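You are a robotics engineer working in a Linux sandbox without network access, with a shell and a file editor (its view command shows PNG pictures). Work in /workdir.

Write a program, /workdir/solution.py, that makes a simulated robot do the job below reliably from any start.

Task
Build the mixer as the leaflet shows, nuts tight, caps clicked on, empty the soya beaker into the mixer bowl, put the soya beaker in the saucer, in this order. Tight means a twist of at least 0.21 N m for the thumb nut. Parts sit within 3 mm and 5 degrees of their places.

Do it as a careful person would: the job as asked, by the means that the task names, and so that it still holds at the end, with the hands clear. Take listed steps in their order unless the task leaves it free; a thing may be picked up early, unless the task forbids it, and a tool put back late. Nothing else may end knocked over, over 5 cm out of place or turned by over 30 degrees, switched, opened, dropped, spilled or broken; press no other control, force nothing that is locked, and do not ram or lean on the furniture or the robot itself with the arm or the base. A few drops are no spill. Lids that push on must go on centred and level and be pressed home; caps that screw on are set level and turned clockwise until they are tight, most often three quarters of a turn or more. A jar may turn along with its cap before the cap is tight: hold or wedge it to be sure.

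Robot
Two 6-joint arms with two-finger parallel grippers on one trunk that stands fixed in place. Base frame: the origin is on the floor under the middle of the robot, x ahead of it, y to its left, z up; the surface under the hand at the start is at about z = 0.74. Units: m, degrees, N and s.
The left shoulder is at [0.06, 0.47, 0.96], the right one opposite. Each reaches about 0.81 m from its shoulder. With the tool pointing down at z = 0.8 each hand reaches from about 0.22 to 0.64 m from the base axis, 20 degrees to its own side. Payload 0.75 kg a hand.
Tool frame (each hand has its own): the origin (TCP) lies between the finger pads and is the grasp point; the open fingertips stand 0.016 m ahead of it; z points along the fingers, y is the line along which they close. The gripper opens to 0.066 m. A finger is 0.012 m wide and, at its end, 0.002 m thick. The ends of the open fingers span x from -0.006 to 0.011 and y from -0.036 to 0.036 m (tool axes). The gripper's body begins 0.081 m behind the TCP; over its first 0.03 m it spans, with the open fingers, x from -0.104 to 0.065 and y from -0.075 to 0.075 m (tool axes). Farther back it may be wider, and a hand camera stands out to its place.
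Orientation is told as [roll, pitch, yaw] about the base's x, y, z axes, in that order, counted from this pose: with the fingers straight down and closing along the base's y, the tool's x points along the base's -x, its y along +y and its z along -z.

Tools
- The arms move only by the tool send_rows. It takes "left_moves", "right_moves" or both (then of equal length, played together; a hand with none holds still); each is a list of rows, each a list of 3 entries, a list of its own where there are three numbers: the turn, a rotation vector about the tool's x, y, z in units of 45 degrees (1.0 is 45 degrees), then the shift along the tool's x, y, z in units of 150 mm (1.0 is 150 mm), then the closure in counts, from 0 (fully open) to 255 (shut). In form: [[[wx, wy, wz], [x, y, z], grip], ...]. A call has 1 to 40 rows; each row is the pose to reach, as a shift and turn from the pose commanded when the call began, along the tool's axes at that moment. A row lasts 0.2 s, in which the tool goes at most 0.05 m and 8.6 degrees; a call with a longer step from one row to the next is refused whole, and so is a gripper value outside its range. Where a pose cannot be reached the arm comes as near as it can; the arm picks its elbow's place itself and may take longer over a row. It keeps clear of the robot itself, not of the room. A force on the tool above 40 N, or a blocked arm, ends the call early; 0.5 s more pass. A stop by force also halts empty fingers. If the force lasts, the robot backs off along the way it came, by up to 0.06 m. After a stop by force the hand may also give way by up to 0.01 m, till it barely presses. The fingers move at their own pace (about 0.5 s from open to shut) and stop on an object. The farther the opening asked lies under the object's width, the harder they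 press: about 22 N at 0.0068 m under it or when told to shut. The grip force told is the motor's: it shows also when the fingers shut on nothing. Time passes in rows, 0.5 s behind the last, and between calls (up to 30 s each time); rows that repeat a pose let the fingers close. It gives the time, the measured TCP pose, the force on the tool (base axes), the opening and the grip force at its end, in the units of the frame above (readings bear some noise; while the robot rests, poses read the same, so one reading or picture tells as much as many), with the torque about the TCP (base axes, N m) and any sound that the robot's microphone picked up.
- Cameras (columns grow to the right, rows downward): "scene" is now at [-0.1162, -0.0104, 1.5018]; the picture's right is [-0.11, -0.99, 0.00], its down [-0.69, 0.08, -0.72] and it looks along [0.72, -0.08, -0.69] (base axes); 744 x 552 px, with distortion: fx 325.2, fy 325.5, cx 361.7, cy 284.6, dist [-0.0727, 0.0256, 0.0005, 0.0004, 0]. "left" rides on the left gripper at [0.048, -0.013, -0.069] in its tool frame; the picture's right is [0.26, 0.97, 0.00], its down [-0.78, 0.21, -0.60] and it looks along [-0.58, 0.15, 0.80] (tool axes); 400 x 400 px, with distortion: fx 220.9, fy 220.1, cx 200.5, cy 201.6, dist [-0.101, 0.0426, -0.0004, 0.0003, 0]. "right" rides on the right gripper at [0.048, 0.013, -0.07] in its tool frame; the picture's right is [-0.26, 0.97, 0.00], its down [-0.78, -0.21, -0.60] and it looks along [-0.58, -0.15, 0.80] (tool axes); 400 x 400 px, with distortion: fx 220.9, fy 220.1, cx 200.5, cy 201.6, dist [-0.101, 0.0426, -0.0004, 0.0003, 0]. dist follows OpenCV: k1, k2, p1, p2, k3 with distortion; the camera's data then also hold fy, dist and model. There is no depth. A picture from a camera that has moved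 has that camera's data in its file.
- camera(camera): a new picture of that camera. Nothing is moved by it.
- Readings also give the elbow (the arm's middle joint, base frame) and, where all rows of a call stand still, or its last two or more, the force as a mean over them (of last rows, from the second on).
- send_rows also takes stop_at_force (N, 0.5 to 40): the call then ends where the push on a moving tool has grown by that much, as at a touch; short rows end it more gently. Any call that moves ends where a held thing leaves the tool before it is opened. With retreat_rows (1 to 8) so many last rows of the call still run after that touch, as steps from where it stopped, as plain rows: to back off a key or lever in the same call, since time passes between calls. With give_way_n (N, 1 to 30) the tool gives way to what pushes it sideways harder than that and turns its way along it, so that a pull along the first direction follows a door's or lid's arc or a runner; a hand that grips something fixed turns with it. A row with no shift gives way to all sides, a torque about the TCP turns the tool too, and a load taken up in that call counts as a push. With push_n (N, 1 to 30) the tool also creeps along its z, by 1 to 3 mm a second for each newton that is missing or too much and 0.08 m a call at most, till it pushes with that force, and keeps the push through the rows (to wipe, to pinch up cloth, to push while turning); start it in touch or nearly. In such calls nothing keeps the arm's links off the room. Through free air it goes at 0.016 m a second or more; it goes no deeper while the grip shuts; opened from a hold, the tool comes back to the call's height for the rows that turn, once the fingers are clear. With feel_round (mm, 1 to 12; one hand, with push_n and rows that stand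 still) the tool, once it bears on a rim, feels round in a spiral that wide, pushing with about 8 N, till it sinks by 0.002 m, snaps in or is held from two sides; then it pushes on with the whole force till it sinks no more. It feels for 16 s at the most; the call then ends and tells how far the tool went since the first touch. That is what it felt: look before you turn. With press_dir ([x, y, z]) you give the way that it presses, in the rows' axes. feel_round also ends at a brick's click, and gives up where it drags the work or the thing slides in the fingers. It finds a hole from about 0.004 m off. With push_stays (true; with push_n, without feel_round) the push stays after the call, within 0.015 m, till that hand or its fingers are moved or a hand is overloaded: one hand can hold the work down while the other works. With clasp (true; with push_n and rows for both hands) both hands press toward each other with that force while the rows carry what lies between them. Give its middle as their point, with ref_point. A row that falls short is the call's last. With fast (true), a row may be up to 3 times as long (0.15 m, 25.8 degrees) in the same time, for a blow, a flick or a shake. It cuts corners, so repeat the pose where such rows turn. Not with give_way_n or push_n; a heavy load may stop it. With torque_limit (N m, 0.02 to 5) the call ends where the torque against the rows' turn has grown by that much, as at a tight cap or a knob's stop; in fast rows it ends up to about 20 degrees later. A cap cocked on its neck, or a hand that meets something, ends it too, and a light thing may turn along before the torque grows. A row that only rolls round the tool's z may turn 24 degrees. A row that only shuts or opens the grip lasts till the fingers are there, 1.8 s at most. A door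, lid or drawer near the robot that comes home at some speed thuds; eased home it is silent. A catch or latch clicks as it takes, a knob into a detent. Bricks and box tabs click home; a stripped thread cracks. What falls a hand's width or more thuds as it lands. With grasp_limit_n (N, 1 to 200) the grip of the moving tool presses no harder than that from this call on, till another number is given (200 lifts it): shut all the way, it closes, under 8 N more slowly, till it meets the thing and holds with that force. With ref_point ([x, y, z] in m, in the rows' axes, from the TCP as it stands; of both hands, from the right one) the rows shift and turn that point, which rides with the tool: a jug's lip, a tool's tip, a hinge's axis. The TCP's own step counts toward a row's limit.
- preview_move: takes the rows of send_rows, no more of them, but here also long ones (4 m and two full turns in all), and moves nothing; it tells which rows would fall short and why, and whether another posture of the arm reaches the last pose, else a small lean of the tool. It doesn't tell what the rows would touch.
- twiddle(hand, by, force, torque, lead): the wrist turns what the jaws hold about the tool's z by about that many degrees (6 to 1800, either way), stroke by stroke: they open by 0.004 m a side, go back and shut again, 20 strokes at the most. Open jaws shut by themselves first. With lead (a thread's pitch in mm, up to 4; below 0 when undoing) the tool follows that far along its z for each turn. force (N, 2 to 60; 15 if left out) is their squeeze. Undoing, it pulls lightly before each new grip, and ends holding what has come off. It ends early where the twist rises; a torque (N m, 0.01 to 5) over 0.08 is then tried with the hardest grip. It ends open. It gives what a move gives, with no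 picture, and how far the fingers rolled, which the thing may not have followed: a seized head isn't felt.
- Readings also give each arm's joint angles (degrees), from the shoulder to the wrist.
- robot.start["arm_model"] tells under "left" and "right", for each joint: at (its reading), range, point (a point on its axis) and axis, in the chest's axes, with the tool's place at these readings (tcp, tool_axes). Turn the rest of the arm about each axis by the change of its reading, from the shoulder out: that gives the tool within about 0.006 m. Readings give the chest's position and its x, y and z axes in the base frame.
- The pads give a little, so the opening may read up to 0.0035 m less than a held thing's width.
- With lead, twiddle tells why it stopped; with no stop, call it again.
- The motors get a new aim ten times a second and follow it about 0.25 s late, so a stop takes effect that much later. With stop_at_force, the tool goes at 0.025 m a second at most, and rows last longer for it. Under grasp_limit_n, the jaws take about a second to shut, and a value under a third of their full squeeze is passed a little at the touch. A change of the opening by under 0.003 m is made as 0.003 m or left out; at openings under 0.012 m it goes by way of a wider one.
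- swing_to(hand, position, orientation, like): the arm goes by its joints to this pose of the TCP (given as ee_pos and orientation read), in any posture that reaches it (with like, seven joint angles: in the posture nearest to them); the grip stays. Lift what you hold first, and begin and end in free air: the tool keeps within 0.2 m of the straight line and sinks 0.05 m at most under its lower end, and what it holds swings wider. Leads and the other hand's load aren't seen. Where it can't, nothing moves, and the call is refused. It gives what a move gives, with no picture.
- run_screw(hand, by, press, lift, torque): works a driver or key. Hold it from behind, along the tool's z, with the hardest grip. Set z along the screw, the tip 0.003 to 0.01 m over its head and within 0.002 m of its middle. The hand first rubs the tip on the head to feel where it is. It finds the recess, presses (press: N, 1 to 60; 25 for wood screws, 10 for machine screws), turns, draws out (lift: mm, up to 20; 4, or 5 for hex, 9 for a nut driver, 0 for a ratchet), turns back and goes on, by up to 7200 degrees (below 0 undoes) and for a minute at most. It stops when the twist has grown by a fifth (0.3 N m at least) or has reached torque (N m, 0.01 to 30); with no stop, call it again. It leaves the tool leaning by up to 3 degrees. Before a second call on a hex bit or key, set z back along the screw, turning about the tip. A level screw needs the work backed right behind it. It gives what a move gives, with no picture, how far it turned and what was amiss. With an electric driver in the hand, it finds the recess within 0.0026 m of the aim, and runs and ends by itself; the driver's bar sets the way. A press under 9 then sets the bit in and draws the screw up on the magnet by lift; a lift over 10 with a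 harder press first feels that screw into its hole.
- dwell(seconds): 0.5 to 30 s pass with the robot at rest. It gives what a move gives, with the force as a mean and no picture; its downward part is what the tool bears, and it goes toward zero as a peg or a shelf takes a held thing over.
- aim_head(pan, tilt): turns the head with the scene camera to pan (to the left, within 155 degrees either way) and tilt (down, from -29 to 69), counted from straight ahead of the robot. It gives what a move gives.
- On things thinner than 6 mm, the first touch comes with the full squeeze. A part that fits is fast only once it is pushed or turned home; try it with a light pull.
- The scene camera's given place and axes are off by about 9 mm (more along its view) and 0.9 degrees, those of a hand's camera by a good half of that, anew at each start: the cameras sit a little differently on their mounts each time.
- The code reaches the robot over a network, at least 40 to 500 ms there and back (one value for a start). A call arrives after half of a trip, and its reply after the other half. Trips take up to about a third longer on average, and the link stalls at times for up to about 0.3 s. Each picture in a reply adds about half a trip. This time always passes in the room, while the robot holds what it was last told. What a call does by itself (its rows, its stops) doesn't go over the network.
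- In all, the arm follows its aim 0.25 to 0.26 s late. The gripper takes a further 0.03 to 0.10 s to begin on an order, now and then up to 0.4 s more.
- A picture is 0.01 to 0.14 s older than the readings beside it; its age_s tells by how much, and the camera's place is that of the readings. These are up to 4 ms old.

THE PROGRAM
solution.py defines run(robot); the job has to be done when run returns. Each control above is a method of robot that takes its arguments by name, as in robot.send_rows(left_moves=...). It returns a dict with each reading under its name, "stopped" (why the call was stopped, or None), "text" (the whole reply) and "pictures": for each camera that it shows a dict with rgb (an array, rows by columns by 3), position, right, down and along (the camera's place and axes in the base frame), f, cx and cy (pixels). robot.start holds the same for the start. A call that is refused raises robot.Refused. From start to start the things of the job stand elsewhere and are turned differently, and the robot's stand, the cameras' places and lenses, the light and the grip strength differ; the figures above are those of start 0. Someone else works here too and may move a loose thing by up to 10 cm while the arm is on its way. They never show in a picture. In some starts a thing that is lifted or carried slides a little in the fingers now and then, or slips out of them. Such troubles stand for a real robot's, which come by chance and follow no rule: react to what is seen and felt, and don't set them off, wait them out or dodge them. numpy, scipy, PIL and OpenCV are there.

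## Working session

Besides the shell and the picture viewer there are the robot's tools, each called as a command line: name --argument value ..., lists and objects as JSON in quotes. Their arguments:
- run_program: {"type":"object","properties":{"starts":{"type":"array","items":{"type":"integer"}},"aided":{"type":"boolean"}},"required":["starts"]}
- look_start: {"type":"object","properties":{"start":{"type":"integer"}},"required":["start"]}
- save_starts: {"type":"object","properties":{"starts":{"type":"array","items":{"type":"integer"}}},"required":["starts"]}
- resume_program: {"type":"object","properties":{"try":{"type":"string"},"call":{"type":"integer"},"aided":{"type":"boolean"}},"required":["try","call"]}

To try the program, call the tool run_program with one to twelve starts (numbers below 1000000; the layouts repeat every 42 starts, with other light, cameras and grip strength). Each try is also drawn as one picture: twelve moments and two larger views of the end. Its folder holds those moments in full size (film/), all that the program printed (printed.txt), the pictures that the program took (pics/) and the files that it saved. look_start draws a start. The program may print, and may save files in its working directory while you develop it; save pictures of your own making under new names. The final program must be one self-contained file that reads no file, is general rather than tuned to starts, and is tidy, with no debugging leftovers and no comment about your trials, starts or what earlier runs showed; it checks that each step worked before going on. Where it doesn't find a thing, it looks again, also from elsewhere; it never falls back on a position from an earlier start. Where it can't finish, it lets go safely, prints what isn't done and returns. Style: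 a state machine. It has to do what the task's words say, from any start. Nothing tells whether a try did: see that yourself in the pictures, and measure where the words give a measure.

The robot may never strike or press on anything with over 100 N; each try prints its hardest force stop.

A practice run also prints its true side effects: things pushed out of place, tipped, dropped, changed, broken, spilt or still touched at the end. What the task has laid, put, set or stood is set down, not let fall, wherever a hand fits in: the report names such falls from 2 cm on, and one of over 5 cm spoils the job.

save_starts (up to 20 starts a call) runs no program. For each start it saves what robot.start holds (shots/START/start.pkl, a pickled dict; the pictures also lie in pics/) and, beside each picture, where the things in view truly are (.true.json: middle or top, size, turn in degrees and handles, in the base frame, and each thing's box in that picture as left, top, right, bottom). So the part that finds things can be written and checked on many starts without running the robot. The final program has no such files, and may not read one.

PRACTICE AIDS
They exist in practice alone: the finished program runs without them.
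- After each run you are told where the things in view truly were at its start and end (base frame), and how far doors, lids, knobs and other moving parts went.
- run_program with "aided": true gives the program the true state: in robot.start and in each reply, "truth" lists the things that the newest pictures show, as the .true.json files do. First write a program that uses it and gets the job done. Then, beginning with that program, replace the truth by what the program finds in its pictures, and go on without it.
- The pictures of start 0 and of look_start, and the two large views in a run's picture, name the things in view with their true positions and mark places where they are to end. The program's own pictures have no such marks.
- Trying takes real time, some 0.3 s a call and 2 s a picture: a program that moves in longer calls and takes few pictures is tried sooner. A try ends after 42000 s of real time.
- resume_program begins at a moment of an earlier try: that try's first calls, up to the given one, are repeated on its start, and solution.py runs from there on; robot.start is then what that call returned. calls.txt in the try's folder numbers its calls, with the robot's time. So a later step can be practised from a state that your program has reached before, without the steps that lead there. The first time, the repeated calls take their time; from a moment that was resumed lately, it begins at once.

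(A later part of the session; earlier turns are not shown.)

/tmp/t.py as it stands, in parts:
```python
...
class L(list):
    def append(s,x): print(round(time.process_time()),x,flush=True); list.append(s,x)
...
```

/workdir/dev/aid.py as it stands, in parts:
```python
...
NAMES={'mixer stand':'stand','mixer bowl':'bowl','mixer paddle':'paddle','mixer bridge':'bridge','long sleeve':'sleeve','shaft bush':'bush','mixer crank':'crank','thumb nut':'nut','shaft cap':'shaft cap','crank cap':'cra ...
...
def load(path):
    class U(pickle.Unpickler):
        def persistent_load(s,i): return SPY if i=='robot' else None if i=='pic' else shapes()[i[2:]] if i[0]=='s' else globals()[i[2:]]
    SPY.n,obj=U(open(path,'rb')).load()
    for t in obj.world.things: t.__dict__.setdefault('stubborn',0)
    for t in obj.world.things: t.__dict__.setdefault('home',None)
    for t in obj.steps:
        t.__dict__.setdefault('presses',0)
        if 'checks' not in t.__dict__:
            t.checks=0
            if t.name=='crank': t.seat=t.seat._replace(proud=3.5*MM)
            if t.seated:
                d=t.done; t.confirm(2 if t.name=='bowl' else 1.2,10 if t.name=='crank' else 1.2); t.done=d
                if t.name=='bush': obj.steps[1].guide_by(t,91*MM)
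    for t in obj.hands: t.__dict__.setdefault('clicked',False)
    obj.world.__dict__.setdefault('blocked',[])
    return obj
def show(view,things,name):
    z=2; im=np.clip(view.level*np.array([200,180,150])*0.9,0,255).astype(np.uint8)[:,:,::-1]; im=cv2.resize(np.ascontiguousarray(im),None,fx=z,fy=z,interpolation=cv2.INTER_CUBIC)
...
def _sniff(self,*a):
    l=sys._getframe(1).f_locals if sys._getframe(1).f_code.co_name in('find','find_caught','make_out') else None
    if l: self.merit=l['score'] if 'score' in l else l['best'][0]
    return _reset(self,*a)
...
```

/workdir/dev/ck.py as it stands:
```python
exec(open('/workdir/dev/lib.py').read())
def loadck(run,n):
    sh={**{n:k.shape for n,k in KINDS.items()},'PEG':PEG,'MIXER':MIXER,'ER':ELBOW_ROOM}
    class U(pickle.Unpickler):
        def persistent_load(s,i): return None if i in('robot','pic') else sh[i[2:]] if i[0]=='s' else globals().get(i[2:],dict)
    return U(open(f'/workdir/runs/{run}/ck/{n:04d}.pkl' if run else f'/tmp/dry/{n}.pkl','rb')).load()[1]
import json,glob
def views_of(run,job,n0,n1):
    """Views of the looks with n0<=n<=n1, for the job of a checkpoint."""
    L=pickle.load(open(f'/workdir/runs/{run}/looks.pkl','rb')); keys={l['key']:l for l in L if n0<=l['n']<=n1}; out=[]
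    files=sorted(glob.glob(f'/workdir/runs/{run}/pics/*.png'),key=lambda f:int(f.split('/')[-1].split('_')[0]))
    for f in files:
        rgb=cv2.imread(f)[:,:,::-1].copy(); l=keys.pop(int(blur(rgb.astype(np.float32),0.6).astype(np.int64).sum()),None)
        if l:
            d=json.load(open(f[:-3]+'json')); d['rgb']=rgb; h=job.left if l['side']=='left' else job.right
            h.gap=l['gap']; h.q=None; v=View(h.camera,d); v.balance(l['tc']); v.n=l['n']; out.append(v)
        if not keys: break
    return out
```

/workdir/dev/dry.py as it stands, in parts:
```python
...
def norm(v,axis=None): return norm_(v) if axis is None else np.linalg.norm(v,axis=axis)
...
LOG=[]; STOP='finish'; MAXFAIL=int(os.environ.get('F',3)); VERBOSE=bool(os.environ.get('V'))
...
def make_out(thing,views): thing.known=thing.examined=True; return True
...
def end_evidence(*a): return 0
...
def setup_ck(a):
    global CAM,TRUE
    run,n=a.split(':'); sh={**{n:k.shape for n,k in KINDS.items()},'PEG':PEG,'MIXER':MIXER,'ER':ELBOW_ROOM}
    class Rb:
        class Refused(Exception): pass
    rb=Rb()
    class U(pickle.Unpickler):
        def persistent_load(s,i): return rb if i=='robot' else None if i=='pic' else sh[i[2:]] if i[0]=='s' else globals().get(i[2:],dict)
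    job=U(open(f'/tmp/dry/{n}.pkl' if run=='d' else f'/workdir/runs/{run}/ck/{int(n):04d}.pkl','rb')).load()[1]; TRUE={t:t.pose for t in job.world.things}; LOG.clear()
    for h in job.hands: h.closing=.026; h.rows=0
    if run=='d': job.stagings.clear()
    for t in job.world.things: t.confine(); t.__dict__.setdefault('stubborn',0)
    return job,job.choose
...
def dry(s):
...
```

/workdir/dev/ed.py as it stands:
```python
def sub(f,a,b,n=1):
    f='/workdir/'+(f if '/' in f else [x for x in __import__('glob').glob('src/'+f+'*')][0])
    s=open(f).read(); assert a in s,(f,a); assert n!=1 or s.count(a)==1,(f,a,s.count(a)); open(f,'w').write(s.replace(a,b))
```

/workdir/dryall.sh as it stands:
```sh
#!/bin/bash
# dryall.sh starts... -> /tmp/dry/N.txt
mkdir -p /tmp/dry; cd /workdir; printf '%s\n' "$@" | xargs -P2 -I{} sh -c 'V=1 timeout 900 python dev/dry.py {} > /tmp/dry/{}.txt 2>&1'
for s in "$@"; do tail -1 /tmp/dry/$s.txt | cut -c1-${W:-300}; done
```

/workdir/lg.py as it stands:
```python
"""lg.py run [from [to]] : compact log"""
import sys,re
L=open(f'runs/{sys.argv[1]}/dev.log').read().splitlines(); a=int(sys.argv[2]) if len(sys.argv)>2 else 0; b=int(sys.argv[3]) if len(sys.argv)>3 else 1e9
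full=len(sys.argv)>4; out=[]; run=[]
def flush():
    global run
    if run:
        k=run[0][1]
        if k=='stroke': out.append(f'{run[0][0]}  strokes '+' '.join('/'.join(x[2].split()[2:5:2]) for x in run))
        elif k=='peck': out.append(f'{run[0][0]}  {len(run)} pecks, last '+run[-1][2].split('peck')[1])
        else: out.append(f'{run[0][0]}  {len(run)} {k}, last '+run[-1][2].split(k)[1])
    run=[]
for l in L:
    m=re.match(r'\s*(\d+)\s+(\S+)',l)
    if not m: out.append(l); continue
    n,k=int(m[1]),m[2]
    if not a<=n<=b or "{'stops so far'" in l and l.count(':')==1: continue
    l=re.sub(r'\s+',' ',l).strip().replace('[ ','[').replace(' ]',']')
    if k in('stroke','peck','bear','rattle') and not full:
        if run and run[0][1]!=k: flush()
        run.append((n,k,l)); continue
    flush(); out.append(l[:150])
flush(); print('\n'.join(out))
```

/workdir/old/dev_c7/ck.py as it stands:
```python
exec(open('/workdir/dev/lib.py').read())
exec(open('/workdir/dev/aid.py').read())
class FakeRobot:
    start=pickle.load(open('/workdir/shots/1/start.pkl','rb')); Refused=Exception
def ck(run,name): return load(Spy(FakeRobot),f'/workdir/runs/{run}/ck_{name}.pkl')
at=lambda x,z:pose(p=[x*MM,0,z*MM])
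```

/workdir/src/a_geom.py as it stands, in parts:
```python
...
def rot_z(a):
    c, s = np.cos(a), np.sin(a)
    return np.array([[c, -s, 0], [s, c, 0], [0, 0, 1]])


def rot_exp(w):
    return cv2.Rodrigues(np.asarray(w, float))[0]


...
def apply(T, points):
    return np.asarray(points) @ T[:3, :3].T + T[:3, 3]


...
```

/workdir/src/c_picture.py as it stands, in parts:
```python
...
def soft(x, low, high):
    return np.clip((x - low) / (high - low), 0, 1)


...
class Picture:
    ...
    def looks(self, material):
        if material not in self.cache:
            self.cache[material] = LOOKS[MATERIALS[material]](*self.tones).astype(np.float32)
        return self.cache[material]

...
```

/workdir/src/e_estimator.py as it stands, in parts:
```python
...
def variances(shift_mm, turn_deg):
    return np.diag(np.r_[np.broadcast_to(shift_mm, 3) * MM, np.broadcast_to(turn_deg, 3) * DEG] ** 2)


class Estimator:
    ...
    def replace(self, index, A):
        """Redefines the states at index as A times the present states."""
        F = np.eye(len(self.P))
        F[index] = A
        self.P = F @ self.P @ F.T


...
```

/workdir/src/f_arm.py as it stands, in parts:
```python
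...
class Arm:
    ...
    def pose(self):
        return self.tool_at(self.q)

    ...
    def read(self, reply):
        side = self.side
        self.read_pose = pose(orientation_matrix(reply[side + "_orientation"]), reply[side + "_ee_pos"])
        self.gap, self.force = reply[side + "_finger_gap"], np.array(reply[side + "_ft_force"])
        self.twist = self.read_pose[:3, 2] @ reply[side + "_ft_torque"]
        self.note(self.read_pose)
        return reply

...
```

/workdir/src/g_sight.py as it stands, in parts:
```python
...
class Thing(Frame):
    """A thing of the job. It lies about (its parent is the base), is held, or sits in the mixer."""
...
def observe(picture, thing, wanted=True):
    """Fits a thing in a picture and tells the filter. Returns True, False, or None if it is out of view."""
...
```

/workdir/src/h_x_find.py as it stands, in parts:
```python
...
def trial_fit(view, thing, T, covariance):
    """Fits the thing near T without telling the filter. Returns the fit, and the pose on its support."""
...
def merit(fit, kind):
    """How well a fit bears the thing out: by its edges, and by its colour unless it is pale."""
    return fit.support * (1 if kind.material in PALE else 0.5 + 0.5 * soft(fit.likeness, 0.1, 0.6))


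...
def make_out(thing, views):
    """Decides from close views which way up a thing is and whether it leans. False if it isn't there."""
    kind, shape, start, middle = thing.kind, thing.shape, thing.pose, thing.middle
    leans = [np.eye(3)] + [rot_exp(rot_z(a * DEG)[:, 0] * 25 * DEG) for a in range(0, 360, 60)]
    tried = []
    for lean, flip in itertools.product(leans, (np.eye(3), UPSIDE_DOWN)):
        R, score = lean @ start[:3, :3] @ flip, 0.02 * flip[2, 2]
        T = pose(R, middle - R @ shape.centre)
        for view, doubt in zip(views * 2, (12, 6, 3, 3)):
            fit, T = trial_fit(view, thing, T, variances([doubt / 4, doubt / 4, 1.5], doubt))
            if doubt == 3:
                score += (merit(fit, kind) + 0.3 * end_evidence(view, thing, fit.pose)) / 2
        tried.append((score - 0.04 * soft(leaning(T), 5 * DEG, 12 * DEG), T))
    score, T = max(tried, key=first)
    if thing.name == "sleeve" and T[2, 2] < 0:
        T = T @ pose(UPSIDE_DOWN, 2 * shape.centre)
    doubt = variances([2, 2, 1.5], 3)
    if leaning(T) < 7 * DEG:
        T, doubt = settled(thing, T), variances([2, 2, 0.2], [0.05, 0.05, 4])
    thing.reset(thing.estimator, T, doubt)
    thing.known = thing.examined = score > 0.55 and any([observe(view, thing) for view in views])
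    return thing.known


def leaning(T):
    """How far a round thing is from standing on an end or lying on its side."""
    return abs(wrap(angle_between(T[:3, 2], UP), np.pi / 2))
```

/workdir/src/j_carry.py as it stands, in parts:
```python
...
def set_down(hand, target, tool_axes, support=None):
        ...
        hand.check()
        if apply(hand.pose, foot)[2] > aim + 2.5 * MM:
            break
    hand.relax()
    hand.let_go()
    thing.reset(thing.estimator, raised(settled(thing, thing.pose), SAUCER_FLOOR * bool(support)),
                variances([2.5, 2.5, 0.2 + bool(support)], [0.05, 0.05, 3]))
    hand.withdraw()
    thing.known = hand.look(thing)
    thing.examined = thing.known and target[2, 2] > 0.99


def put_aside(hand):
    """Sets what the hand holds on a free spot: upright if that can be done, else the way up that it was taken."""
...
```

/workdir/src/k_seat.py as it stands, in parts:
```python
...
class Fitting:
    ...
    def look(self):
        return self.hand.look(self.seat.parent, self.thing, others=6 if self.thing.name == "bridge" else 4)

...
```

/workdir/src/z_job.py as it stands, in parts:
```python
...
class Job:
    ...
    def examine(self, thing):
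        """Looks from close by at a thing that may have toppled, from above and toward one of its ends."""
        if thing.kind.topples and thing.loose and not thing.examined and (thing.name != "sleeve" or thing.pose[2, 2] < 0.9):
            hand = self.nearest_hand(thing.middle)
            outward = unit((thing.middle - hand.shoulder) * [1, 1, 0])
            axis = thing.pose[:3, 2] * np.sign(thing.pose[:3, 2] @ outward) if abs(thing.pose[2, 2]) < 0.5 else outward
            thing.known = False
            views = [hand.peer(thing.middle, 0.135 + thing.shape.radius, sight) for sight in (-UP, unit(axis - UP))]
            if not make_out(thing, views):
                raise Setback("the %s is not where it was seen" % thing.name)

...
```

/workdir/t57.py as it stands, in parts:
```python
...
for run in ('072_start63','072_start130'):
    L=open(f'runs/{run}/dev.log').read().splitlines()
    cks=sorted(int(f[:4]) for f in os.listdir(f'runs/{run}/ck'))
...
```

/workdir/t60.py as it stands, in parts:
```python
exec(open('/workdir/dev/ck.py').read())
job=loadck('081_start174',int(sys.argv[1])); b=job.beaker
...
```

View /workdir/v/a.png

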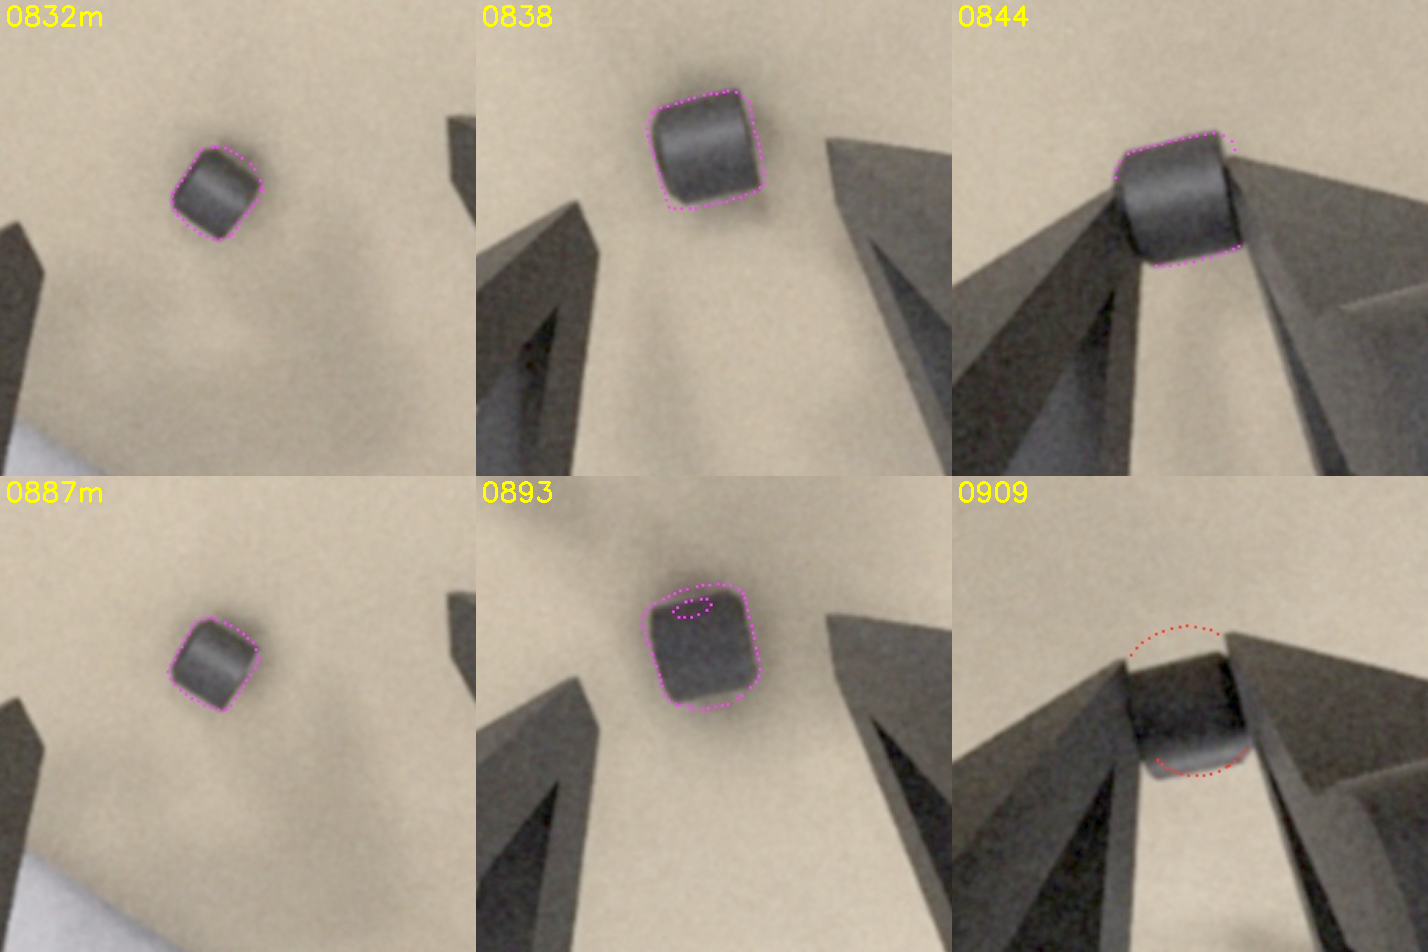

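```bash
cd /workdir && python - <<'EOF'
exec(open('dev/ed.py').read())
sub('h_x_find','''    """Decides from close views which way up a thing is and whether it leans. False if it isn't there."""
    kind, shape, start, middle = thing.kind, thing.shape, thing.pose, thing.middle
    leans = [np.eye(3)] + [rot_exp(rot_z(a * DEG)[:, 0] * 25 * DEG) for a in range(0, 360, 60)]
    tried = []
    for lean, flip in itertools.product(leans, (np.eye(3), UPSIDE_DOWN)):
        R, score = lean @ start[:3, :3] @ flip, 0.02 * flip[2, 2]
''','''    """Decides from close views how a round thing stands, lies or leans. False if it isn't there."""
    kind, shape, start, middle = thing.kind, thing.shape, thing.pose[:3, :3], thing.middle
    leans = [rot_exp(rot_z(a * DEG)[:, 0] * 25 * DEG) @ start for a in range(0, 360, 60)]
    rests = [np.eye(3)] + [rot_z(a * DEG) @ ON_ITS_SIDE for a in range(0, 180, 30)]
    tried = []
    for R, flip in itertools.product([start] + leans + rests, (np.eye(3), UPSIDE_DOWN)):
        R = R @ flip
        score = 0.02 * R[:, 2] @ start[:, 2]
''')
sub('h_x_find','''    thing.known = thing.examined = score > 0.55 and any([observe(view, thing) for view in views])
    return thing.known
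''','''    thing.known = score > 0.55 and any([observe(view, thing) for view in views])
    thing.examined = thing.known and abs(T[:3, 2] @ start[:, 2]) > 0.7
    return thing.known
''')
sub('z_job','''        """Looks from close by at a thing that may have toppled, from above and toward one of its ends."""
        if thing.kind.topples and thing.loose and not thing.examined and (thing.name != "sleeve" or thing.pose[2, 2] < 0.9):
            hand''','''        """Looks from close by at a thing that may have toppled, from above and toward one of its ends;
        once more if its ends turn out to be elsewhere."""
        plain = not thing.kind.topples or not thing.loose or thing.name == "sleeve" and thing.pose[2, 2] > 0.9
        for _ in range(2):
            if plain or thing.examined:
                break
            hand''')
s=open('dev/aid.py').read()
a=s.index("    for t in obj.world.things: t.__dict__.setdefault('stubborn',0)"); b=s.index("    return obj\n")
s=s[:a]+"    obj.__dict__.setdefault('poured',False); obj.__dict__.setdefault('pourings',Counter())\n"+s[b:]
open('dev/aid.py','w').write(s)
EOF
grep -n "loadck" dev/dry.py | cut -c1-250
cat > t62.py <<'EOF'
"""re-runs every make_out of runs"""
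exec(open('/workdir/dev/ck.py').read())
import re,time
for run in sys.argv[1:]:
    cks=sorted(int(f[:4]) for f in os.listdir(f'runs/{run}/ck')); L=pickle.load(open(f'runs/{run}/looks.pkl','rb'))
    for m in re.finditer(r'(\d+) +make_out (.+?) (True|False) (\S+) axis (.*)',open(f'runs/{run}/dev.log').read()):
        n=int(m[1])
        if os.environ.get('ONLY','') not in m[2]: continue
        job=loadck(run,max(c for c in cks if c<n)); ls=[l for l in L if l['n']<=n][-2:]
        vs=views_of(run,job,ls[0]['n'],n); cam=ls[0]['cam']
        t=min(job.world.all(m[2]),key=lambda t:norm(apply(inv(cam),t.middle)[:2])); t.known=False
        sc=[]; old=Thing.reset
        def sniff(self,*a):
            f=sys._getframe(1)
            if f.f_code.co_name=='make_out': sc.append(f.f_locals['tried'])
            return old(self,*a)
        Thing.reset=sniff; t0=time.time(); r=make_out(t,vs); Thing.reset=old
        tr=sorted(sc[0],key=first,reverse=True); rival=next((s for s,T in tr if abs(T[:3,2]@tr[0][1][:3,2])<.7),0)
        tt=min([x for x in ls[1]['truth'] if NAMES.get(x['name'])==m[2]],key=lambda x:norm(x['centre']-t.middle),default={'tilt':None})
        print(run[4:],n,m[2],'old',m[4],re.sub(' +',' ',m[5]),'new %.2f rival %.2f'%(tr[0][0],rival),np.round(t.pose[:3,2]*10),t.examined,'true tilt',tt['tilt'],'%.0fs'%(time.time()-t0),flush=True)
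EOF
python t62.py 081_start180 > /tmp/a.txt 2>&1 & python t62.py 070_start47 072_start130 079_start136 > /tmp/b.txt 2>&1; wait; cat /tmp/a.txt /tmp/b.txt
```

```text
start180 43 shaft cap old 0.91 [-2.8 9.6 -0. ] new 0.98 rival 0.94 [-4. -1.  9.] False true tilt 90 2s
start180 67 nut old 1.27 [-0. 0. 10.] new 1.27 rival 0.87 [-0.  0. 10.] True true tilt 0 3s
start180 73 nut old 1.28 [-0. -0. 10.] new 1.28 rival 0.87 [-0. -0. 10.] True true tilt 0 2s
start180 91 nut old 1.27 [-0. -0. 10.] new 1.25 rival 0.81 [-0.  0. 10.] True true tilt 0 4s
start180 121 bush old 1.02 [ 0. -0. 10.] new 1.02 rival 0.53 [ 0. -0. 10.] True true tilt 0 3s
start180 702 crank cap old 1.17 [-9.8 2. 0. ] new 1.17 rival 0.94 [-10.   2.   0.] True true tilt 90 2s
start180 726 crank cap old 1.17 [ 0. 10. 0.] new 1.17 rival 0.27 [ 0. 10.  0.] True true tilt 90 2s
start180 804 shaft cap old 0.92 [-0. 9.7 -2.5] new 1.01 rival 0.96 [-10.  -0.  -0.] False true tilt 90 2s
start180 832 shaft cap old 0.88 [ 0.1 9.8 -2. ] new 1.02 rival 0.96 [ 0. -0. 10.] False true tilt 90 2s
start180 858 shaft cap old 0.96 [ 0.1 10. -1. ] new 0.99 rival 0.98 [-10.   0.   0.] False true tilt 90 1s
start180 887 shaft cap old 0.86 [-0.7 9.4 -3.2] new 0.99 rival 0.97 [-10.  -1.   0.] False true tilt 90 2s
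start180 1279 shaft cap old 1.17 [ 0. -10. -0.] new 1.17 rival 1.10 [  0. -10.  -0.] True true tilt 90 3s
start47 64 nut old 1.24 [-0. -0. 10.] new 1.27 rival 0.77 [-0. -0. 10.] False true tilt 0 3s
start47 86 nut old 1.30 [-0. -0. 10.] new 1.30 rival 0.88 [-0.  0. 10.] True true tilt 0 3s
start47 90 nut old 1.30 [-0. -0. 10.] new 1.29 rival 0.69 [-0. -0. 10.] True true tilt 0 3s
start47 94 shaft cap old 1.31 [ 0. 0. 10.] new 1.29 rival 0.93 [ 0.  0. 10.] True true tilt 0 2s
start47 385 bush old 1.01 [-0. 0. 10.] new 1.01 rival 0.58 [-0.  0. 10.] True true tilt 0 3s
start47 733 crank cap old 1.01 [5.2 8.6 0. ] new 1.01 rival 0.89 [5. 9. 0.] True true tilt 90 2s
start130 84 nut old 1.31 [-0. 0. 10.] new 1.31 rival 0.57 [-0.  0. 10.] True true tilt 0 3s
start130 111 nut old 1.30 [ 0. -0. 10.] new 1.30 rival 0.57 [ 0. -0. 10.] True true tilt 0 3s
start130 373 bush old 0.98 [-0. -0. 10.] new 0.98 rival 0.59 [-0. -0. 10.] True true tilt 0 3s
start130 746 crank cap old 1.15 [6.6 7.5 0. ] new 1.14 rival 0.93 [7. 8. 0.] True true tilt 90 3s
start130 847 shaft cap old 1.27 [ -0. -0. -10.] new 1.27 rival 0.88 [ -0.  -0. -10.] True true tilt 180 1s
start130 873 shaft cap old 1.17 [-5. -8.7 -0. ] new 1.17 rival 1.09 [-5. -9. -0.] True true tilt 90 2s
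start136 64 nut old 1.32 [-0. 0. 10.] new 1.31 rival 0.74 [-0. -0. 10.] True true tilt 0 2s
start136 105 nut old 1.27 [-0. 0. 10.] new 1.28 rival 0.75 [-0. -0. 10.] True true tilt 0 3s
start136 465 bush old 0.95 [ 0.9 -10. 0. ] new 0.96 rival 0.44 [  1. -10.   0.] True true tilt 90 2s
start136 487 bush old 0.97 [ -0. -10. -0.] new 0.97 rival 0.54 [  0. -10.  -0.] True true tilt 90 2s
start136 813 crank cap old 1.12 [-5.7 -8.2 -0. ] new 1.13 rival 0.95 [-6. -8. -0.] True true tilt 90 2s
start136 863 shaft cap old 0.32 [-0. -0. 10.] new 0.32 rival 0.14 [ 0. -0. 10.] False true tilt 0 2s
start136 876 shaft cap old 1.32 [-0. 0. 10.] new 1.32 rival 0.87 [-0.  0. 10.] True true tilt 0 2s
```

```bash
cd /workdir && sed -n '/^class Fit/,$p' src/c_picture.py; grep -n "ck\b\|pickle\|Unpickler" dev/dry.py | cut -c1-200
```

```text
class Fit:
    """A shape's pose in a picture, with the information on it and how well the edges bear it out."""
    REACH = np.arange(-7, 7.1, 0.5)
    SCALES = (1.0, 2.0, 4.0, 8.0)
    FEWEST = 10

    def __init__(self, picture, shape, prior, spread, blockers=(), seed=0):
        self.picture, self.shape, self.blockers = picture, shape, blockers
        self.prior, self.stiffness = prior, np.linalg.inv(spread + 1e-12 * np.eye(6))
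        self.pose, self.support, self.likeness, self.length, self.surprise = prior, 0.0, 0.0, 0.0, 0.0
        self.rng = np.random.default_rng(seed)
        start = self.search(spread)
        if start is not None:
            self.refine(start)

    def contour(self, T, most=220):
        contour = Contour(self.picture, self.shape, T, self.blockers, most)
        return contour if contour.count >= self.FEWEST else None

    def search(self, spread):
        """A random search that narrows from the prior's spread down to about a pixel."""
        T, contour = self.prior, self.contour(self.prior, 90)
        if contour is None:
            return None
        moves = np.einsum("nia,nib->ab", contour.motion, contour.motion) / contour.count
        width = np.sqrt(np.trace(moves @ spread))
        size = np.sqrt(contour.pixels.var(0).sum())
        cloud, turn = spread * 1.7, 0
        while width > 1.0:
            scale = max(s for s in self.SCALES if s <= max(1.0, min(width / 2.5, size / 2.5)))
            count = int(np.clip(25 * (width / scale) ** 2, 350, 4000))
            tries = self.rng.standard_normal((count, 6)) @ np.linalg.cholesky(cloud + 1e-14 * np.eye(6)).T
            tries[0] = 0
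            off = tries + pose_gap(T, self.prior)
            cost = 0.5 * ((off @ self.stiffness) * off).sum(1)
            T = nudged(T, tries[np.argmax(30 * self.scores(contour, tries, scale) - cost)])
            width, turn = min(width * 0.6, 3 * scale), turn + 1
            cloud = np.linalg.inv(self.stiffness + 3 * moves / width ** 2)
            if turn % 2:
                contour, anchor = self.contour(T, 90), T
                if contour is None:
                    return None
            else:
                contour.pixels = contour.pixels + contour.motion @ pose_gap(T, anchor)
        return T

    def scores(self, contour, tries, scale):
        pixels = contour.pixels + (tries @ contour.motion.reshape(-1, 6).T).reshape(len(tries), -1, 2)
        nx, ny = contour.normal.T
        share = np.where(contour.crease, 0.0, 0.65)
        taste = np.column_stack([share * nx, share * ny, 0.5 * (nx * nx - ny * ny), nx * ny])
        answer = np.zeros(pixels.shape[:2])
        for material in np.unique(contour.material):
            these = contour.material == material
            field = sample(self.picture.edge_field(material, scale), pixels[:, these])
            answer[:, these] = np.einsum("tnc,nc->tn", field, taste[these])
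        answer = np.where(self.picture.shows(pixels, 1), np.clip(answer, -0.2, 1.0), 0.15)
        return answer @ contour.weight / contour.weight.sum()

    def profiles(self, contour):
        """Along each normal: the strength of an edge, and the material's look inside and outside it."""
        pixels = contour.pixels[:, None] + contour.normal[:, None] * self.REACH[:, None]
        colour = sample(self.picture.level, pixels)
        change = np.sqrt(((colour[:, 4:-2] - colour[:, 2:-4]) ** 2).mean(2))
        strength = change / (0.012 + 0.03 * colour[:, 3:-3].mean(2))
        look = np.zeros(pixels.shape[:2])
        for material in np.unique(contour.material):
            these = contour.material == material
            look[these] = sample(self.picture.looks(material), pixels[these])
        inner, outer = look[:, :-6], look[:, 6:]
        gate = np.where(contour.crease[:, None], 0.5, 0.25 + 0.75 * np.clip(inner - outer, 0, 1))
        shape = change * np.sqrt(gate)
        peak = (shape[:, 1:-1] >= shape[:, :-2]) & (shape[:, 1:-1] > shape[:, 2:])
        bend = np.minimum(shape[:, 2:] + shape[:, :-2] - 2 * shape[:, 1:-1], -1e-9)
        place = self.REACH[4:-4] + np.clip(0.25 * (shape[:, :-2] - shape[:, 2:]) / bend, -0.25, 0.25)
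        trust = (soft(strength, 0.5, 2.0) * (0.6 + 0.4 * soft(strength, 2.0, 10.0)))[:, 1:-1] * peak
        return place, trust, gate[:, 1:-1], inner[:, 1:-1]

    def refine(self, T):
        for windows in ((2.0, 1.4, 1.0), (1.0, 0.7, 0.7)):
            contour = self.contour(T)
            if contour is None:
                return
            place, trust, gate, inner = self.profiles(contour)
            J, rows = contour.jacobian, np.arange(contour.count)
            apart = np.linalg.norm(contour.pixels[:, None] - contour.pixels, axis=2)
            model_error = 0.12 * MM * self.picture.focal[0] / contour.points[:, 2].mean()
            shared = (0.2 ** 2 * (1 + contour.normal @ contour.normal.T) + (0.25 ** 2 + model_error ** 2) *
                      (contour.edge[:, None] == contour.edge) * np.exp(-apart / 25))
            step, off = np.zeros(6), pose_gap(T, self.prior)
            for window in windows:
                miss = place - (J @ step)[:, None]
                vote = trust * gate / (1 + (miss / (1.5 * window)) ** 2) ** 2
                best = vote.argmax(1)
                found, weight = place[rows, best], vote[rows, best]
                solved = np.linalg.solve(shared + np.diag((0.5 * window) ** 2 / (weight + 1e-6)), J)
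                self.information, pull = J.T @ solved, solved.T @ found
                step = np.linalg.solve(self.information + self.stiffness, pull - self.stiffness @ off)
            T = nudged(T, step)
        self.pose, self.pull = T, pull - self.information @ step
        miss = np.abs(place - (J @ step)[:, None])
        share = contour.weight / contour.weight.sum()
        self.support = share @ (soft(trust, 0.1, 0.5) * soft(miss, 1.6, 0.8)).max(1)
        self.likeness = share @ inner[rows, miss.argmin(1)]
        self.length = contour.weight.sum()
        self.surprise = float(np.sqrt((off + step) @ self.stiffness @ (off + step)))
        self.seen, self.found, self.votes = contour, found, weight
3:import traceback
54:_pick=pick_up
56:    LOG.append('%s:%s%.1f'%(thing.name.replace(' ','_'),plan.hand.side[0],plan.cost)); _pick(thing,plan)
66:    except Setback:
94:        plan.hand.set_grip(plan.opening); plan.hand.travel(backed(thing.pose@plan.grasp.entry,plan.back))
95:        TRUE[thing]=scatter(thing,settled(thing,thing.pose)[:3,:3],.1); thing.known=False; LOG.append('MOVED'); raise Setback('moved')
112:    C={'green':(0,140,0),'red':(0,0,255),'brass':(0,170,220),'orange':(0,120,255),'blue':(255,0,0),'wood':(30,70,130),'steel':(130,130,130),'white':(220,0,220),'black':(0,0,0)}
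119:def setup_ck(a):
125:    class U(pickle.Unpickler):
127:    job=U(open(f'/tmp/dry/{n}.pkl' if run=='d' else f'/workdir/runs/{run}/ck/{int(n):04d}.pkl','rb')).load()[1]; TRUE={t:t.pose for t in job.world.things}; LOG.clear()
134:    st=pickle.load(open(f'/workdir/shots/{s}/start.pkl','rb'))
166:    job,state=setup_ck(s) if ':' in s else setup(int(s)); t0=time.process_time(); job.fail=[]
169:        except Setback as e:
170:            where='/'.join(f.name for f in traceback.extract_tb(e.__traceback__)[1:] if 'src' in f.filename); LOG.append('!'); inj=PX and any(w in str(e) for w in ('slipped','its way in','is not h
174:        except Exception: traceback.print_exc(file=sys.stdout); break
178:        class P(pickle.Pickler):
```

```bash
cd /workdir && grep -n "\.votes\|\.found\b\|fit\.seen" src/*.py | cut -c1-120; python - <<'EOF'
exec(open('dev/ed.py').read())
sub('c_picture','''        self.seen, self.found, self.votes = contour, found, weight
''','')
sub('c_picture','''        self.likeness = share''','''        self.snugness = share @ (soft(trust, 0.1, 0.5) * soft(miss, 1.0, 0.1)).max(1)
        self.likeness = share''')
sub('c_picture','''        self.pose, self.support, self.likeness, self.length, self.surprise = prior, 0.0, 0.0, 0.0, 0.0
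        self.rng = np.random.default_rng(seed)
''','''        self.pose, self.rng = prior, np.random.default_rng(seed)
        self.support = self.snugness = self.likeness = self.length = self.surprise = 0.0
''')
sub('c_picture','''    """A shape's pose in a picture, with the information on it and how well the edges bear it out."""
''','''    """A shape's pose in a picture, with the information on it. Of its outline's length in pixels, support is the
    share that has an edge near it, snugness the share that lies right on one, likeness that of the right colour."""
''')
sub('h_x_find','''        R = R @ flip
        score = 0.02 * R[:, 2] @ start[:, 2]
        T = pose(R, middle - R @ shape.centre)
        for view, doubt in zip(views * 2, (12, 6, 3, 3)):
            fit, T = trial_fit(view, thing, T, variances([doubt / 4, doubt / 4, 1.5], doubt))
            if doubt == 3:
                score += (merit(fit, kind) + 0.3 * end_evidence(view, thing, fit.pose)) / 2
        tried.append((score - 0.04 * soft(leaning(T), 5 * DEG, 12 * DEG), T))
    score, T = max(tried, key=first)
''','''        T, marks = pose(R @ flip, middle - R @ flip @ shape.centre), []
        for view, doubt in zip(views, (12, 6, 6)):
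            T = trial_fit(view, thing, T, variances([doubt / 4, doubt / 4, 1.5], doubt))[1]
        for view in views:
            fit, T = trial_fit(view, thing, T, variances([0.75, 0.75, 1.5], 2))
            marks.append([merit(fit, kind), fit.snugness, end_evidence(view, thing, fit.pose)])
        marks, bias = np.mean(marks, axis=0), 0.02 * T[:3, 2] @ start[:, 2] - 0.04 * soft(leaning(T), 5 * DEG, 12 * DEG)
        tried.append((marks @ [0.5, 0.5, 0.15] + bias, marks[0], T))
    _, score, T = max(tried, key=first)
''')
s=open('dev/dry.py').read()
s=s.replace("TRUE={t:t.pose for t in job.world.things}; LOG.clear()\n","TRUE={t:t.pose for t in job.world.things}; LOG.clear(); job.__dict__.setdefault('poured',False); job.__dict__.setdefault('pourings',Counter())\n",1)
open('dev/dry.py','w').write(s)
s=open('t62.py').read().replace("next((s for s,T in tr if abs(T[:3,2]@tr[0][1][:3,2])<.7),0)","next((s for s,_,T in tr if abs(T[:3,2]@tr[0][2][:3,2])<.7),0); fl=next((s for s,_,T in tr if T[:3,2]@tr[0][2][:3,2]<-.7),0)").replace("'new %.2f rival %.2f'%(tr[0][0],rival)","'new %.2f rival %.2f flip %.2f'%(tr[0][0],rival,fl)")
open('t62.py','w').write(s)
EOF
python t62.py 081_start180 070_start58 > /tmp/a.txt 2>&1 & python t62.py 070_start68 072_start130 079_start136 > /tmp/b.txt 2>&1; wait; cat /tmp/a.txt /tmp/b.txt | sed 's/ old [0-9.]*//'
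```

```text
src/c_picture.py:237:        self.seen, self.found, self.votes = contour, found, weight
start180 43 shaft cap [-2.8 9.6 -0. ] new 0.80 rival 0.78 flip 0.74 [-10.  -3.  -0.] False true tilt 90 3s
start180 67 nut [-0. 0. 10.] new 1.02 rival 0.61 flip 0.56 [-0.  0. 10.] True true tilt 0 4s
start180 73 nut [-0. -0. 10.] new 1.03 rival 0.58 flip 0.36 [-0. -0. 10.] True true tilt 0 4s
start180 91 nut [-0. -0. 10.] new 1.01 rival 0.59 flip 0.54 [-0.  0. 10.] True true tilt 0 2s
start180 121 bush [ 0. -0. 10.] new 0.96 rival 0.43 flip 0.55 [ 0. -0. 10.] True true tilt 0 2s
start180 702 crank cap [-9.8 2. 0. ] new 0.96 rival 0.66 flip 0.68 [-10.   2.   0.] True true tilt 90 2s
start180 726 crank cap [ 0. 10. 0.] new 1.02 rival 0.24 flip 0.74 [ 0. 10.  0.] True true tilt 90 2s
start180 804 shaft cap [-0. 9.7 -2.5] new 0.91 rival 0.72 flip 0.80 [-10.  -0.  -0.] False true tilt 90 2s
start180 832 shaft cap [ 0.1 9.8 -2. ] new 0.88 rival 0.68 flip 0.80 [-10.   0.   0.] False true tilt 90 2s
start180 858 shaft cap [ 0.1 10. -1. ] new 0.91 rival 0.75 flip 0.83 [-10.   0.   0.] False true tilt 90 2s
start180 887 shaft cap [-0.7 9.4 -3.2] new 0.89 rival 0.65 flip 0.78 [-10.  -1.   0.] False true tilt 90 1s
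start180 1279 shaft cap [ 0. -10. -0.] new 1.05 rival 0.81 flip 0.73 [  0. -10.  -0.] True true tilt 90 1s
start58 65 nut [ 0. -0. 10.] new 1.03 rival 0.48 flip 0.42 [-0. -0. 10.] True true tilt 0 2s
start58 90 bush [-0. -0. 10.] new 0.92 rival 0.43 flip 0.50 [-0.  0. 10.] True true tilt 0 4s
start58 220 shaft cap [ 0. -0. 10.] new 1.09 rival 0.69 flip 0.60 [ 0. -0. 10.] True true tilt 0 2s
start58 654 nut [ 0. -0. 10.] new 1.04 rival 0.54 flip 0.57 [ 0. -0. 10.] True true tilt 0 2s
start58 947 crank cap [-8.6 -5.1 0. ] new 0.88 rival 0.58 flip 0.82 [-9. -5. -0.] True true tilt 90 3s
start68 64 crank cap [ 0.8 -10. 0. ] new 1.03 rival 0.27 flip 0.80 [  1. -10.   0.] True true tilt 90 3s
start68 89 shaft cap [-0. 0. 10.] new 1.12 rival 0.55 flip 0.60 [-0.  0. 10.] True true tilt 0 2s
start68 114 crank cap [ 0.1 -10. -0. ] new 1.03 rival 0.25 flip 0.76 [  0. -10.  -0.] True true tilt 90 3s
start68 118 bush [ 0. -0. 10.] new 0.94 rival 0.49 flip 0.49 [ 0. -0. 10.] True true tilt 0 4s
start68 518 nut [-6. -0.1 8. ] new 0.97 rival 0.45 flip 0.51 [-6. -0.  8.] True true tilt 39 2s
start68 654 nut [ 0. 0. 10.] new 1.01 rival 0.53 flip 0.41 [ 0.  0. 10.] True true tilt 0 2s
start130 84 nut [-0. 0. 10.] new 1.07 rival 0.48 flip 0.44 [-0.  0. 10.] True true tilt 0 2s
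start130 111 nut [ 0. -0. 10.] new 1.06 rival 0.45 flip 0.44 [ 0. -0. 10.] True true tilt 0 2s
start130 373 bush [-0. -0. 10.] new 0.91 rival 0.45 flip 0.58 [-0. -0. 10.] True true tilt 0 2s
start130 746 crank cap [6.6 7.5 0. ] new 0.86 rival 0.66 flip 0.67 [7. 8. 0.] True true tilt 90 3s
start130 847 shaft cap [ -0. -0. -10.] new 1.04 rival 0.64 flip 0.79 [ -0.  -0. -10.] True true tilt 180 2s
start130 873 shaft cap [-5. -8.7 -0. ] new 1.02 rival 0.78 flip 0.66 [-5. -9. -0.] True true tilt 90 2s
start136 64 nut [-0. 0. 10.] new 1.08 rival 0.60 flip 0.55 [-0. -0. 10.] True true tilt 0 3s
start136 105 nut [-0. 0. 10.] new 1.03 rival 0.53 flip 0.42 [-0. -0. 10.] True true tilt 0 2s
start136 465 bush [ 0.9 -10. 0. ] new 0.87 rival 0.32 flip 0.65 [  1. -10.  -0.] True true tilt 90 3s
start136 487 bush [ -0. -10. -0.] new 0.90 rival 0.43 flip 0.43 [  0. -10.  -0.] True true tilt 90 4s
start136 813 crank cap [-5.7 -8.2 -0. ] new 0.97 rival 0.67 flip 0.77 [-6. -8. -0.] True true tilt 90 2s
start136 863 shaft cap [-0. -0. 10.] new 0.17 rival 0.07 flip -0.17 [-0.  0. 10.] False true tilt 0 2s
start136 876 shaft cap [-0. 0. 10.] new 1.14 rival 0.64 flip 0.63 [-0.  0. 10.] True true tilt 0 2s
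```

```bash
cd /workdir && python - <<'EOF'
exec(open('dev/ed.py').read())
sub('z_job','''        hand.look(thing)
        put_aside(hand)
''','''        hand.look(thing)
        put_aside(hand)
        thing.examined = False
''')
EOF
F=0 ./dryall.sh 081_start174:831 081_start180:1358; cat /tmp/dry/081_start174:831.txt | tail -3 | cut -c1-300; python lg.py 081_start179 140 275 | cut -c1-130; python tr.py 081_start179 180 270 bowl | cut -c1-120; python lg.py 081_start171 440 530 | cut -c1-130;  python tr.py 081_start171 455 530 bush | cut -c1-120
```

```text
081_start174:831 OK t7 mem 148 rows 971 [ 416 -155  119] pulls 0 moves 1 ['beaker:l6.8>(486,113)']
081_start180:1358 OK t9 mem 153 rows 950 [ 396 -155  130] pulls 0 moves 1 ['beaker:l5.6>(342,143)']
    beaker:l6.8>(486,113) beaker:l0.1>(373,277)
081_start174:831 OK t7 mem 148 rows 971 [ 416 -155  119] pulls 0 moves 1 ['beaker:l6.8>(486,113)']
148  6 bear, last  [-3.3 -4. 0.] at [544.1 -183.6 807.1] read [17.4 20.8 0.8] gap 7.8
154 !! row 4 (right hand): the held thing left the tool; the commanded pose is now the
154  1 bear, last  [-3.4 -3.5 0.] at [531. -213.8 799.2] read [-0.5 -0.1 0.4] gap 0.0
157 pull right -1.0 -32 [471.9 -68. 161.5] want [432.9 -124.8 129.5] guess [442.8 -121.4 133.5]
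161 == walk_stand (fit the bowl) t 375 [449.4 -114.9 140.9]
170  3 bear, last  [-1.6 -1.4 0.] at [515.3 -226.4 789.1] read [21.3 14.4 -2.9] gap 6.1
175 pull right -1.0 -11 [449.4 -114.9 140.9] want [432.5 -132. 129.9] guess [435.4 -132.8 130.5]
179 == walk_stand (fit the bowl) t 412 [431.5 -130. 130.8]
179 == gather (fit the bowl) t 412
179 == make_room (fit the bowl) t 412
179 == fetch (fit the bowl) t 412
179 pick bowl left cost 0.4 lean 0 w 2 [559.6 339.7 776.2] -> [431.5 -130. 754.3]
191 look bowl:False 0.52
191 gap 2.3 in hand [0.4 0. 0.5] turn [0. 0. 0.]
191 == fit (fit the bowl) t 441
202  1 pecks, last  off [0. 0.] rim 6.0 yaw 0.0 at [1.4 -4.2 -0.1]
207 let go at [1.7 -3.7 -3.] seen True [2.7 3.4 0.1]
207 == check_seat (fit the bowl) t 472
211 look bowl:False 0.61
212 SETBACK the bowl is not home check_seat
212 == recover (fit the bowl) t 487
215 == fetch (fit the bowl) t 492
224 == fit (fit the bowl) t 508
232  1 pecks, last  off [0. 0.] rim 6.0 yaw -0.0 at [-1.3 2.2 1.7]
237 let go at [-1.5 1.3 0.6] seen True [-0.6 4. -4.6]
237 == check_seat (fit the bowl) t 527
241 SETBACK the bowl is not home check_seat
241 == recover (fit the bowl) t 533
244 == fetch (fit the bowl) t 538
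254 == fit (fit the bowl) t 556
264  1 pecks, last  off [0. 0.] rim 6.0 yaw -0.0 at [-1.8 2.9 -0.6]
269 let go at [-3.1 4. -1.2] seen True [-0.6 2.3 -2.1]
269 == check_seat (fit the bowl) t 578
273 == fetch (fit the paddle) t 584
273 pick paddle right cost 0.0 lean 0 w 12 [604.8 -308.6 806.6] -> [430.3 -132. 755.6]
183 | bowl [128.3 469.7 -33.7] tilt[0.0 -0.0] yaw-1 T[128.0 470.0 -32.0] t0 y38 B
186 | bowl [128.3 469.7 -33.6] tilt[0.0 0.0] yaw-1 T[128.0 470.0 -32.0] t0 y38 B
191 | bowl* [129.4 471.3 -3.8] tilt[0.5 -0.1] yaw-0 T[130.0 465.0 -5.0] t2 y34 b
193 | bowl* [-26.2 -3.5 -2.5] tilt[-3.1 -0.6] yaw-125 T[-31.0 0.0 2.0] t2 y-90 SB
195 | bowl* [-1.4 2.5 3.9] tilt[-0.0 -0.6] yaw-125 T[-7.0 5.0 8.0] t4 y-90 SB
197 | bowl* [-0.8 -2.0 -10.2] tilt[-0.6 0.0] yaw-126 T[-6.0 1.0 -4.0] t4 y-90 SB
207 | bowl [-4.0 -0.2 -19.2] tilt[0.6 0.0] yaw131 T[-10.0 3.0 -15.0] t3 y-89 SBSSB
211 | bowl [-4.0 -0.2 -19.2] tilt[0.6 0.0] yaw131 T[-10.0 3.0 -15.0] t3 y-89 SbS
212 | bowl [-8.2 1.6 -20.5] tilt[2.6 -0.5] yaw131 T[-10.0 3.0 -15.0] t3 y-89 SPBSB
218 | bowl [-9.3 1.6 -19.7] tilt[2.9 -0.4] yaw133 T[-10.0 3.0 -15.0] t3 y-89 SB
221 | bowl [-10.5 1.7 -18.4] tilt[3.2 -0.4] yaw133 T[-10.0 3.0 -15.0] t3 y-89 SB
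227 | bowl* [-13.0 -0.6 -9.4] tilt[-2.8 -5.3] yaw131 T[-18.0 -5.0 -5.0] t1 y-95 SB
229 | bowl* [1.0 2.2 10.9] tilt[-0.5 -0.4] yaw129 T[-5.0 -2.0 17.0] t6 y-97 SB
231 | bowl* [1.0 2.3 -8.5] tilt[-0.1 0.1] yaw129 T[-6.0 -2.0 -3.0] t7 y-97 SB
237 | bowl [-2.6 -3.1 -24.0] tilt[0.2 -0.1] yaw131 T[-6.0 -6.0 -15.0] t3 y-97 SB
240 | bowl [-3.5 -3.8 -23.4] tilt[0.6 0.1] yaw130 T[-6.0 -6.0 -15.0] t3 y-97 SBS
241 | bowl [-4.0 -4.3 -22.9] tilt[0.9 0.3] yaw129 T[-6.0 -6.0 -15.0] t3 y-97 SPBSB
247 | bowl [-4.4 -4.5 -22.3] tilt[1.1 0.4] yaw129 T[-6.0 -6.0 -15.0] t3 y-97 SB
250 | bowl [-4.8 -4.2 -21.3] tilt[1.5 0.5] yaw129 T[-6.0 -6.0 -15.0] t3 y-97 SB
257 | bowl* [-7.9 -10.5 -10.9] tilt[2.8 0.3] yaw126 T[-9.0 -8.0 -2.0] t2 y-100 SB
259 | bowl* [-2.8 0.3 6.4] tilt[-0.3 0.5] yaw127 T[-3.0 2.0 12.0] t1 y-98 SB
261 | bowl* [-0.2 2.5 -5.4] tilt[0.1 0.1] yaw128 T[0.0 4.0 0.0] t0 y-98 SB
269 | bowl [-1.4 -2.2 -21.4] tilt[-0.2 -0.3] yaw131 T[-1.0 -1.0 -18.0] t0 y-98 SB
444 gap 28.9 in hand [-0.6 0.1 0.4] turn [-0.5 -0.9 -0.2]
444 == fit (fit the bush) t 914
454  1 pecks, last  off [0. 0.] rim 42.0 yaw -0.0 at [-1.4 -0.3 30.]
460  1 rattle, last  9.7 [2.6 -1.5 9.6]
466 straighten [3. -1.7 9.4] [0.5 0.7 15.2] turned [-0.8 0.5 -0.2]
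467  2 rattle, last  10.7 [2.2 0.6 12.1]
478 straighten [4.1 -0. 10.7] [1.8 0.1 13.7] turned [0.1 1. 0.]
479  2 rattle, last  10.8 [1.7 -1. 10.7]
490 straighten [3.3 -0.6 10.7] [1.2 -0.1 14.3] turned [0.2 2.7 0.]
491  1 rattle, last  14.3 [1.5 -0.6 11.4]
494 let go at [1.5 -0.6 11.4] seen True [-1.1 -0.5 12.]
494 == check_seat (fit the bush) t 1030
498 SETBACK the bush is not home check_seat
498 == recover (fit the bush) t 1036
501 == fetch (fit the bush) t 1041
510 == fit (fit the bush) t 1057
515  1 rattle, last  9.3 [0.9 0.4 2.8]
520 let go at [0.6 1.1 0.1] seen True [-0.9 -0.2 0.4]
520 == check_seat (fit the bush) t 1078
524 == fetch (fit the nut) t 1083
528 make_out nut True 1.29 axis [0. 0. 10.]
528 pick nut right cost 0.1 lean 0 w 28 [448.7 -638.9 746.7] -> [304.4 -28.1 859.8]
465 | bush* [4.3 -0.2 60.3] tilt[-0.3 -0.6] yaw54 T[5.0 1.0 61.0] t1 y-32 PSBSBB
477 | bush* [3.7 1.4 60.1] tilt[-0.9 -0.8] yaw54 T[5.0 2.0 61.0] t2 y-32 PSBSBB
489 | bush* [4.2 0.0 60.3] tilt[-0.8 0.6] yaw54 T[5.0 1.0 61.0] t2 y-32 PSBSBB
494 | bush [1.4 -0.4 59.8] tilt[0.1 -1.5] yaw144 T[3.0 0.0 60.0] t5 y-32 SPBBB
497 | bush [1.4 -0.5 59.9] tilt[-0.4 -0.9] yaw144 T[3.0 0.0 60.0] t5 y-32 BPS
498 | bush [1.0 -0.7 59.2] tilt[-1.9 -0.9] yaw144 T[3.0 0.0 60.0] t5 y-32 PSBBB
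504 | bush [1.8 -0.2 58.6] tilt[-2.1 -0.9] yaw144 T[3.0 0.0 60.0] t5 y-32 PBB
506 | bush [1.8 -0.1 58.6] tilt[-2.4 -0.9] yaw144 T[3.0 0.0 60.0] t5 y-32 PSB
520 | bush [0.9 -0.5 49.3] tilt[-0.4 -1.0] yaw144 T[2.0 0.0 51.0] t0 y-31 PSBBB
523 | bush [0.7 -0.4 49.3] tilt[-0.4 -0.9] yaw144 T[2.0 0.0 51.0] t0 y-31 BSP
524 | bush [0.5 -0.3 49.0] tilt[-0.5 -0.9] yaw144 T[2.0 0.0 51.0] t0 y-31 SPBBB
526 | bush [0.5 -0.3 49.0] tilt[-0.5 -0.9] yaw144 T[2.0 0.0 51.0] t0 y-31 C
528 | bush [0.5 -0.3 49.0] tilt[-0.5 -0.9] yaw144 T[2.0 0.0 51.0] t0 y-31 C
```

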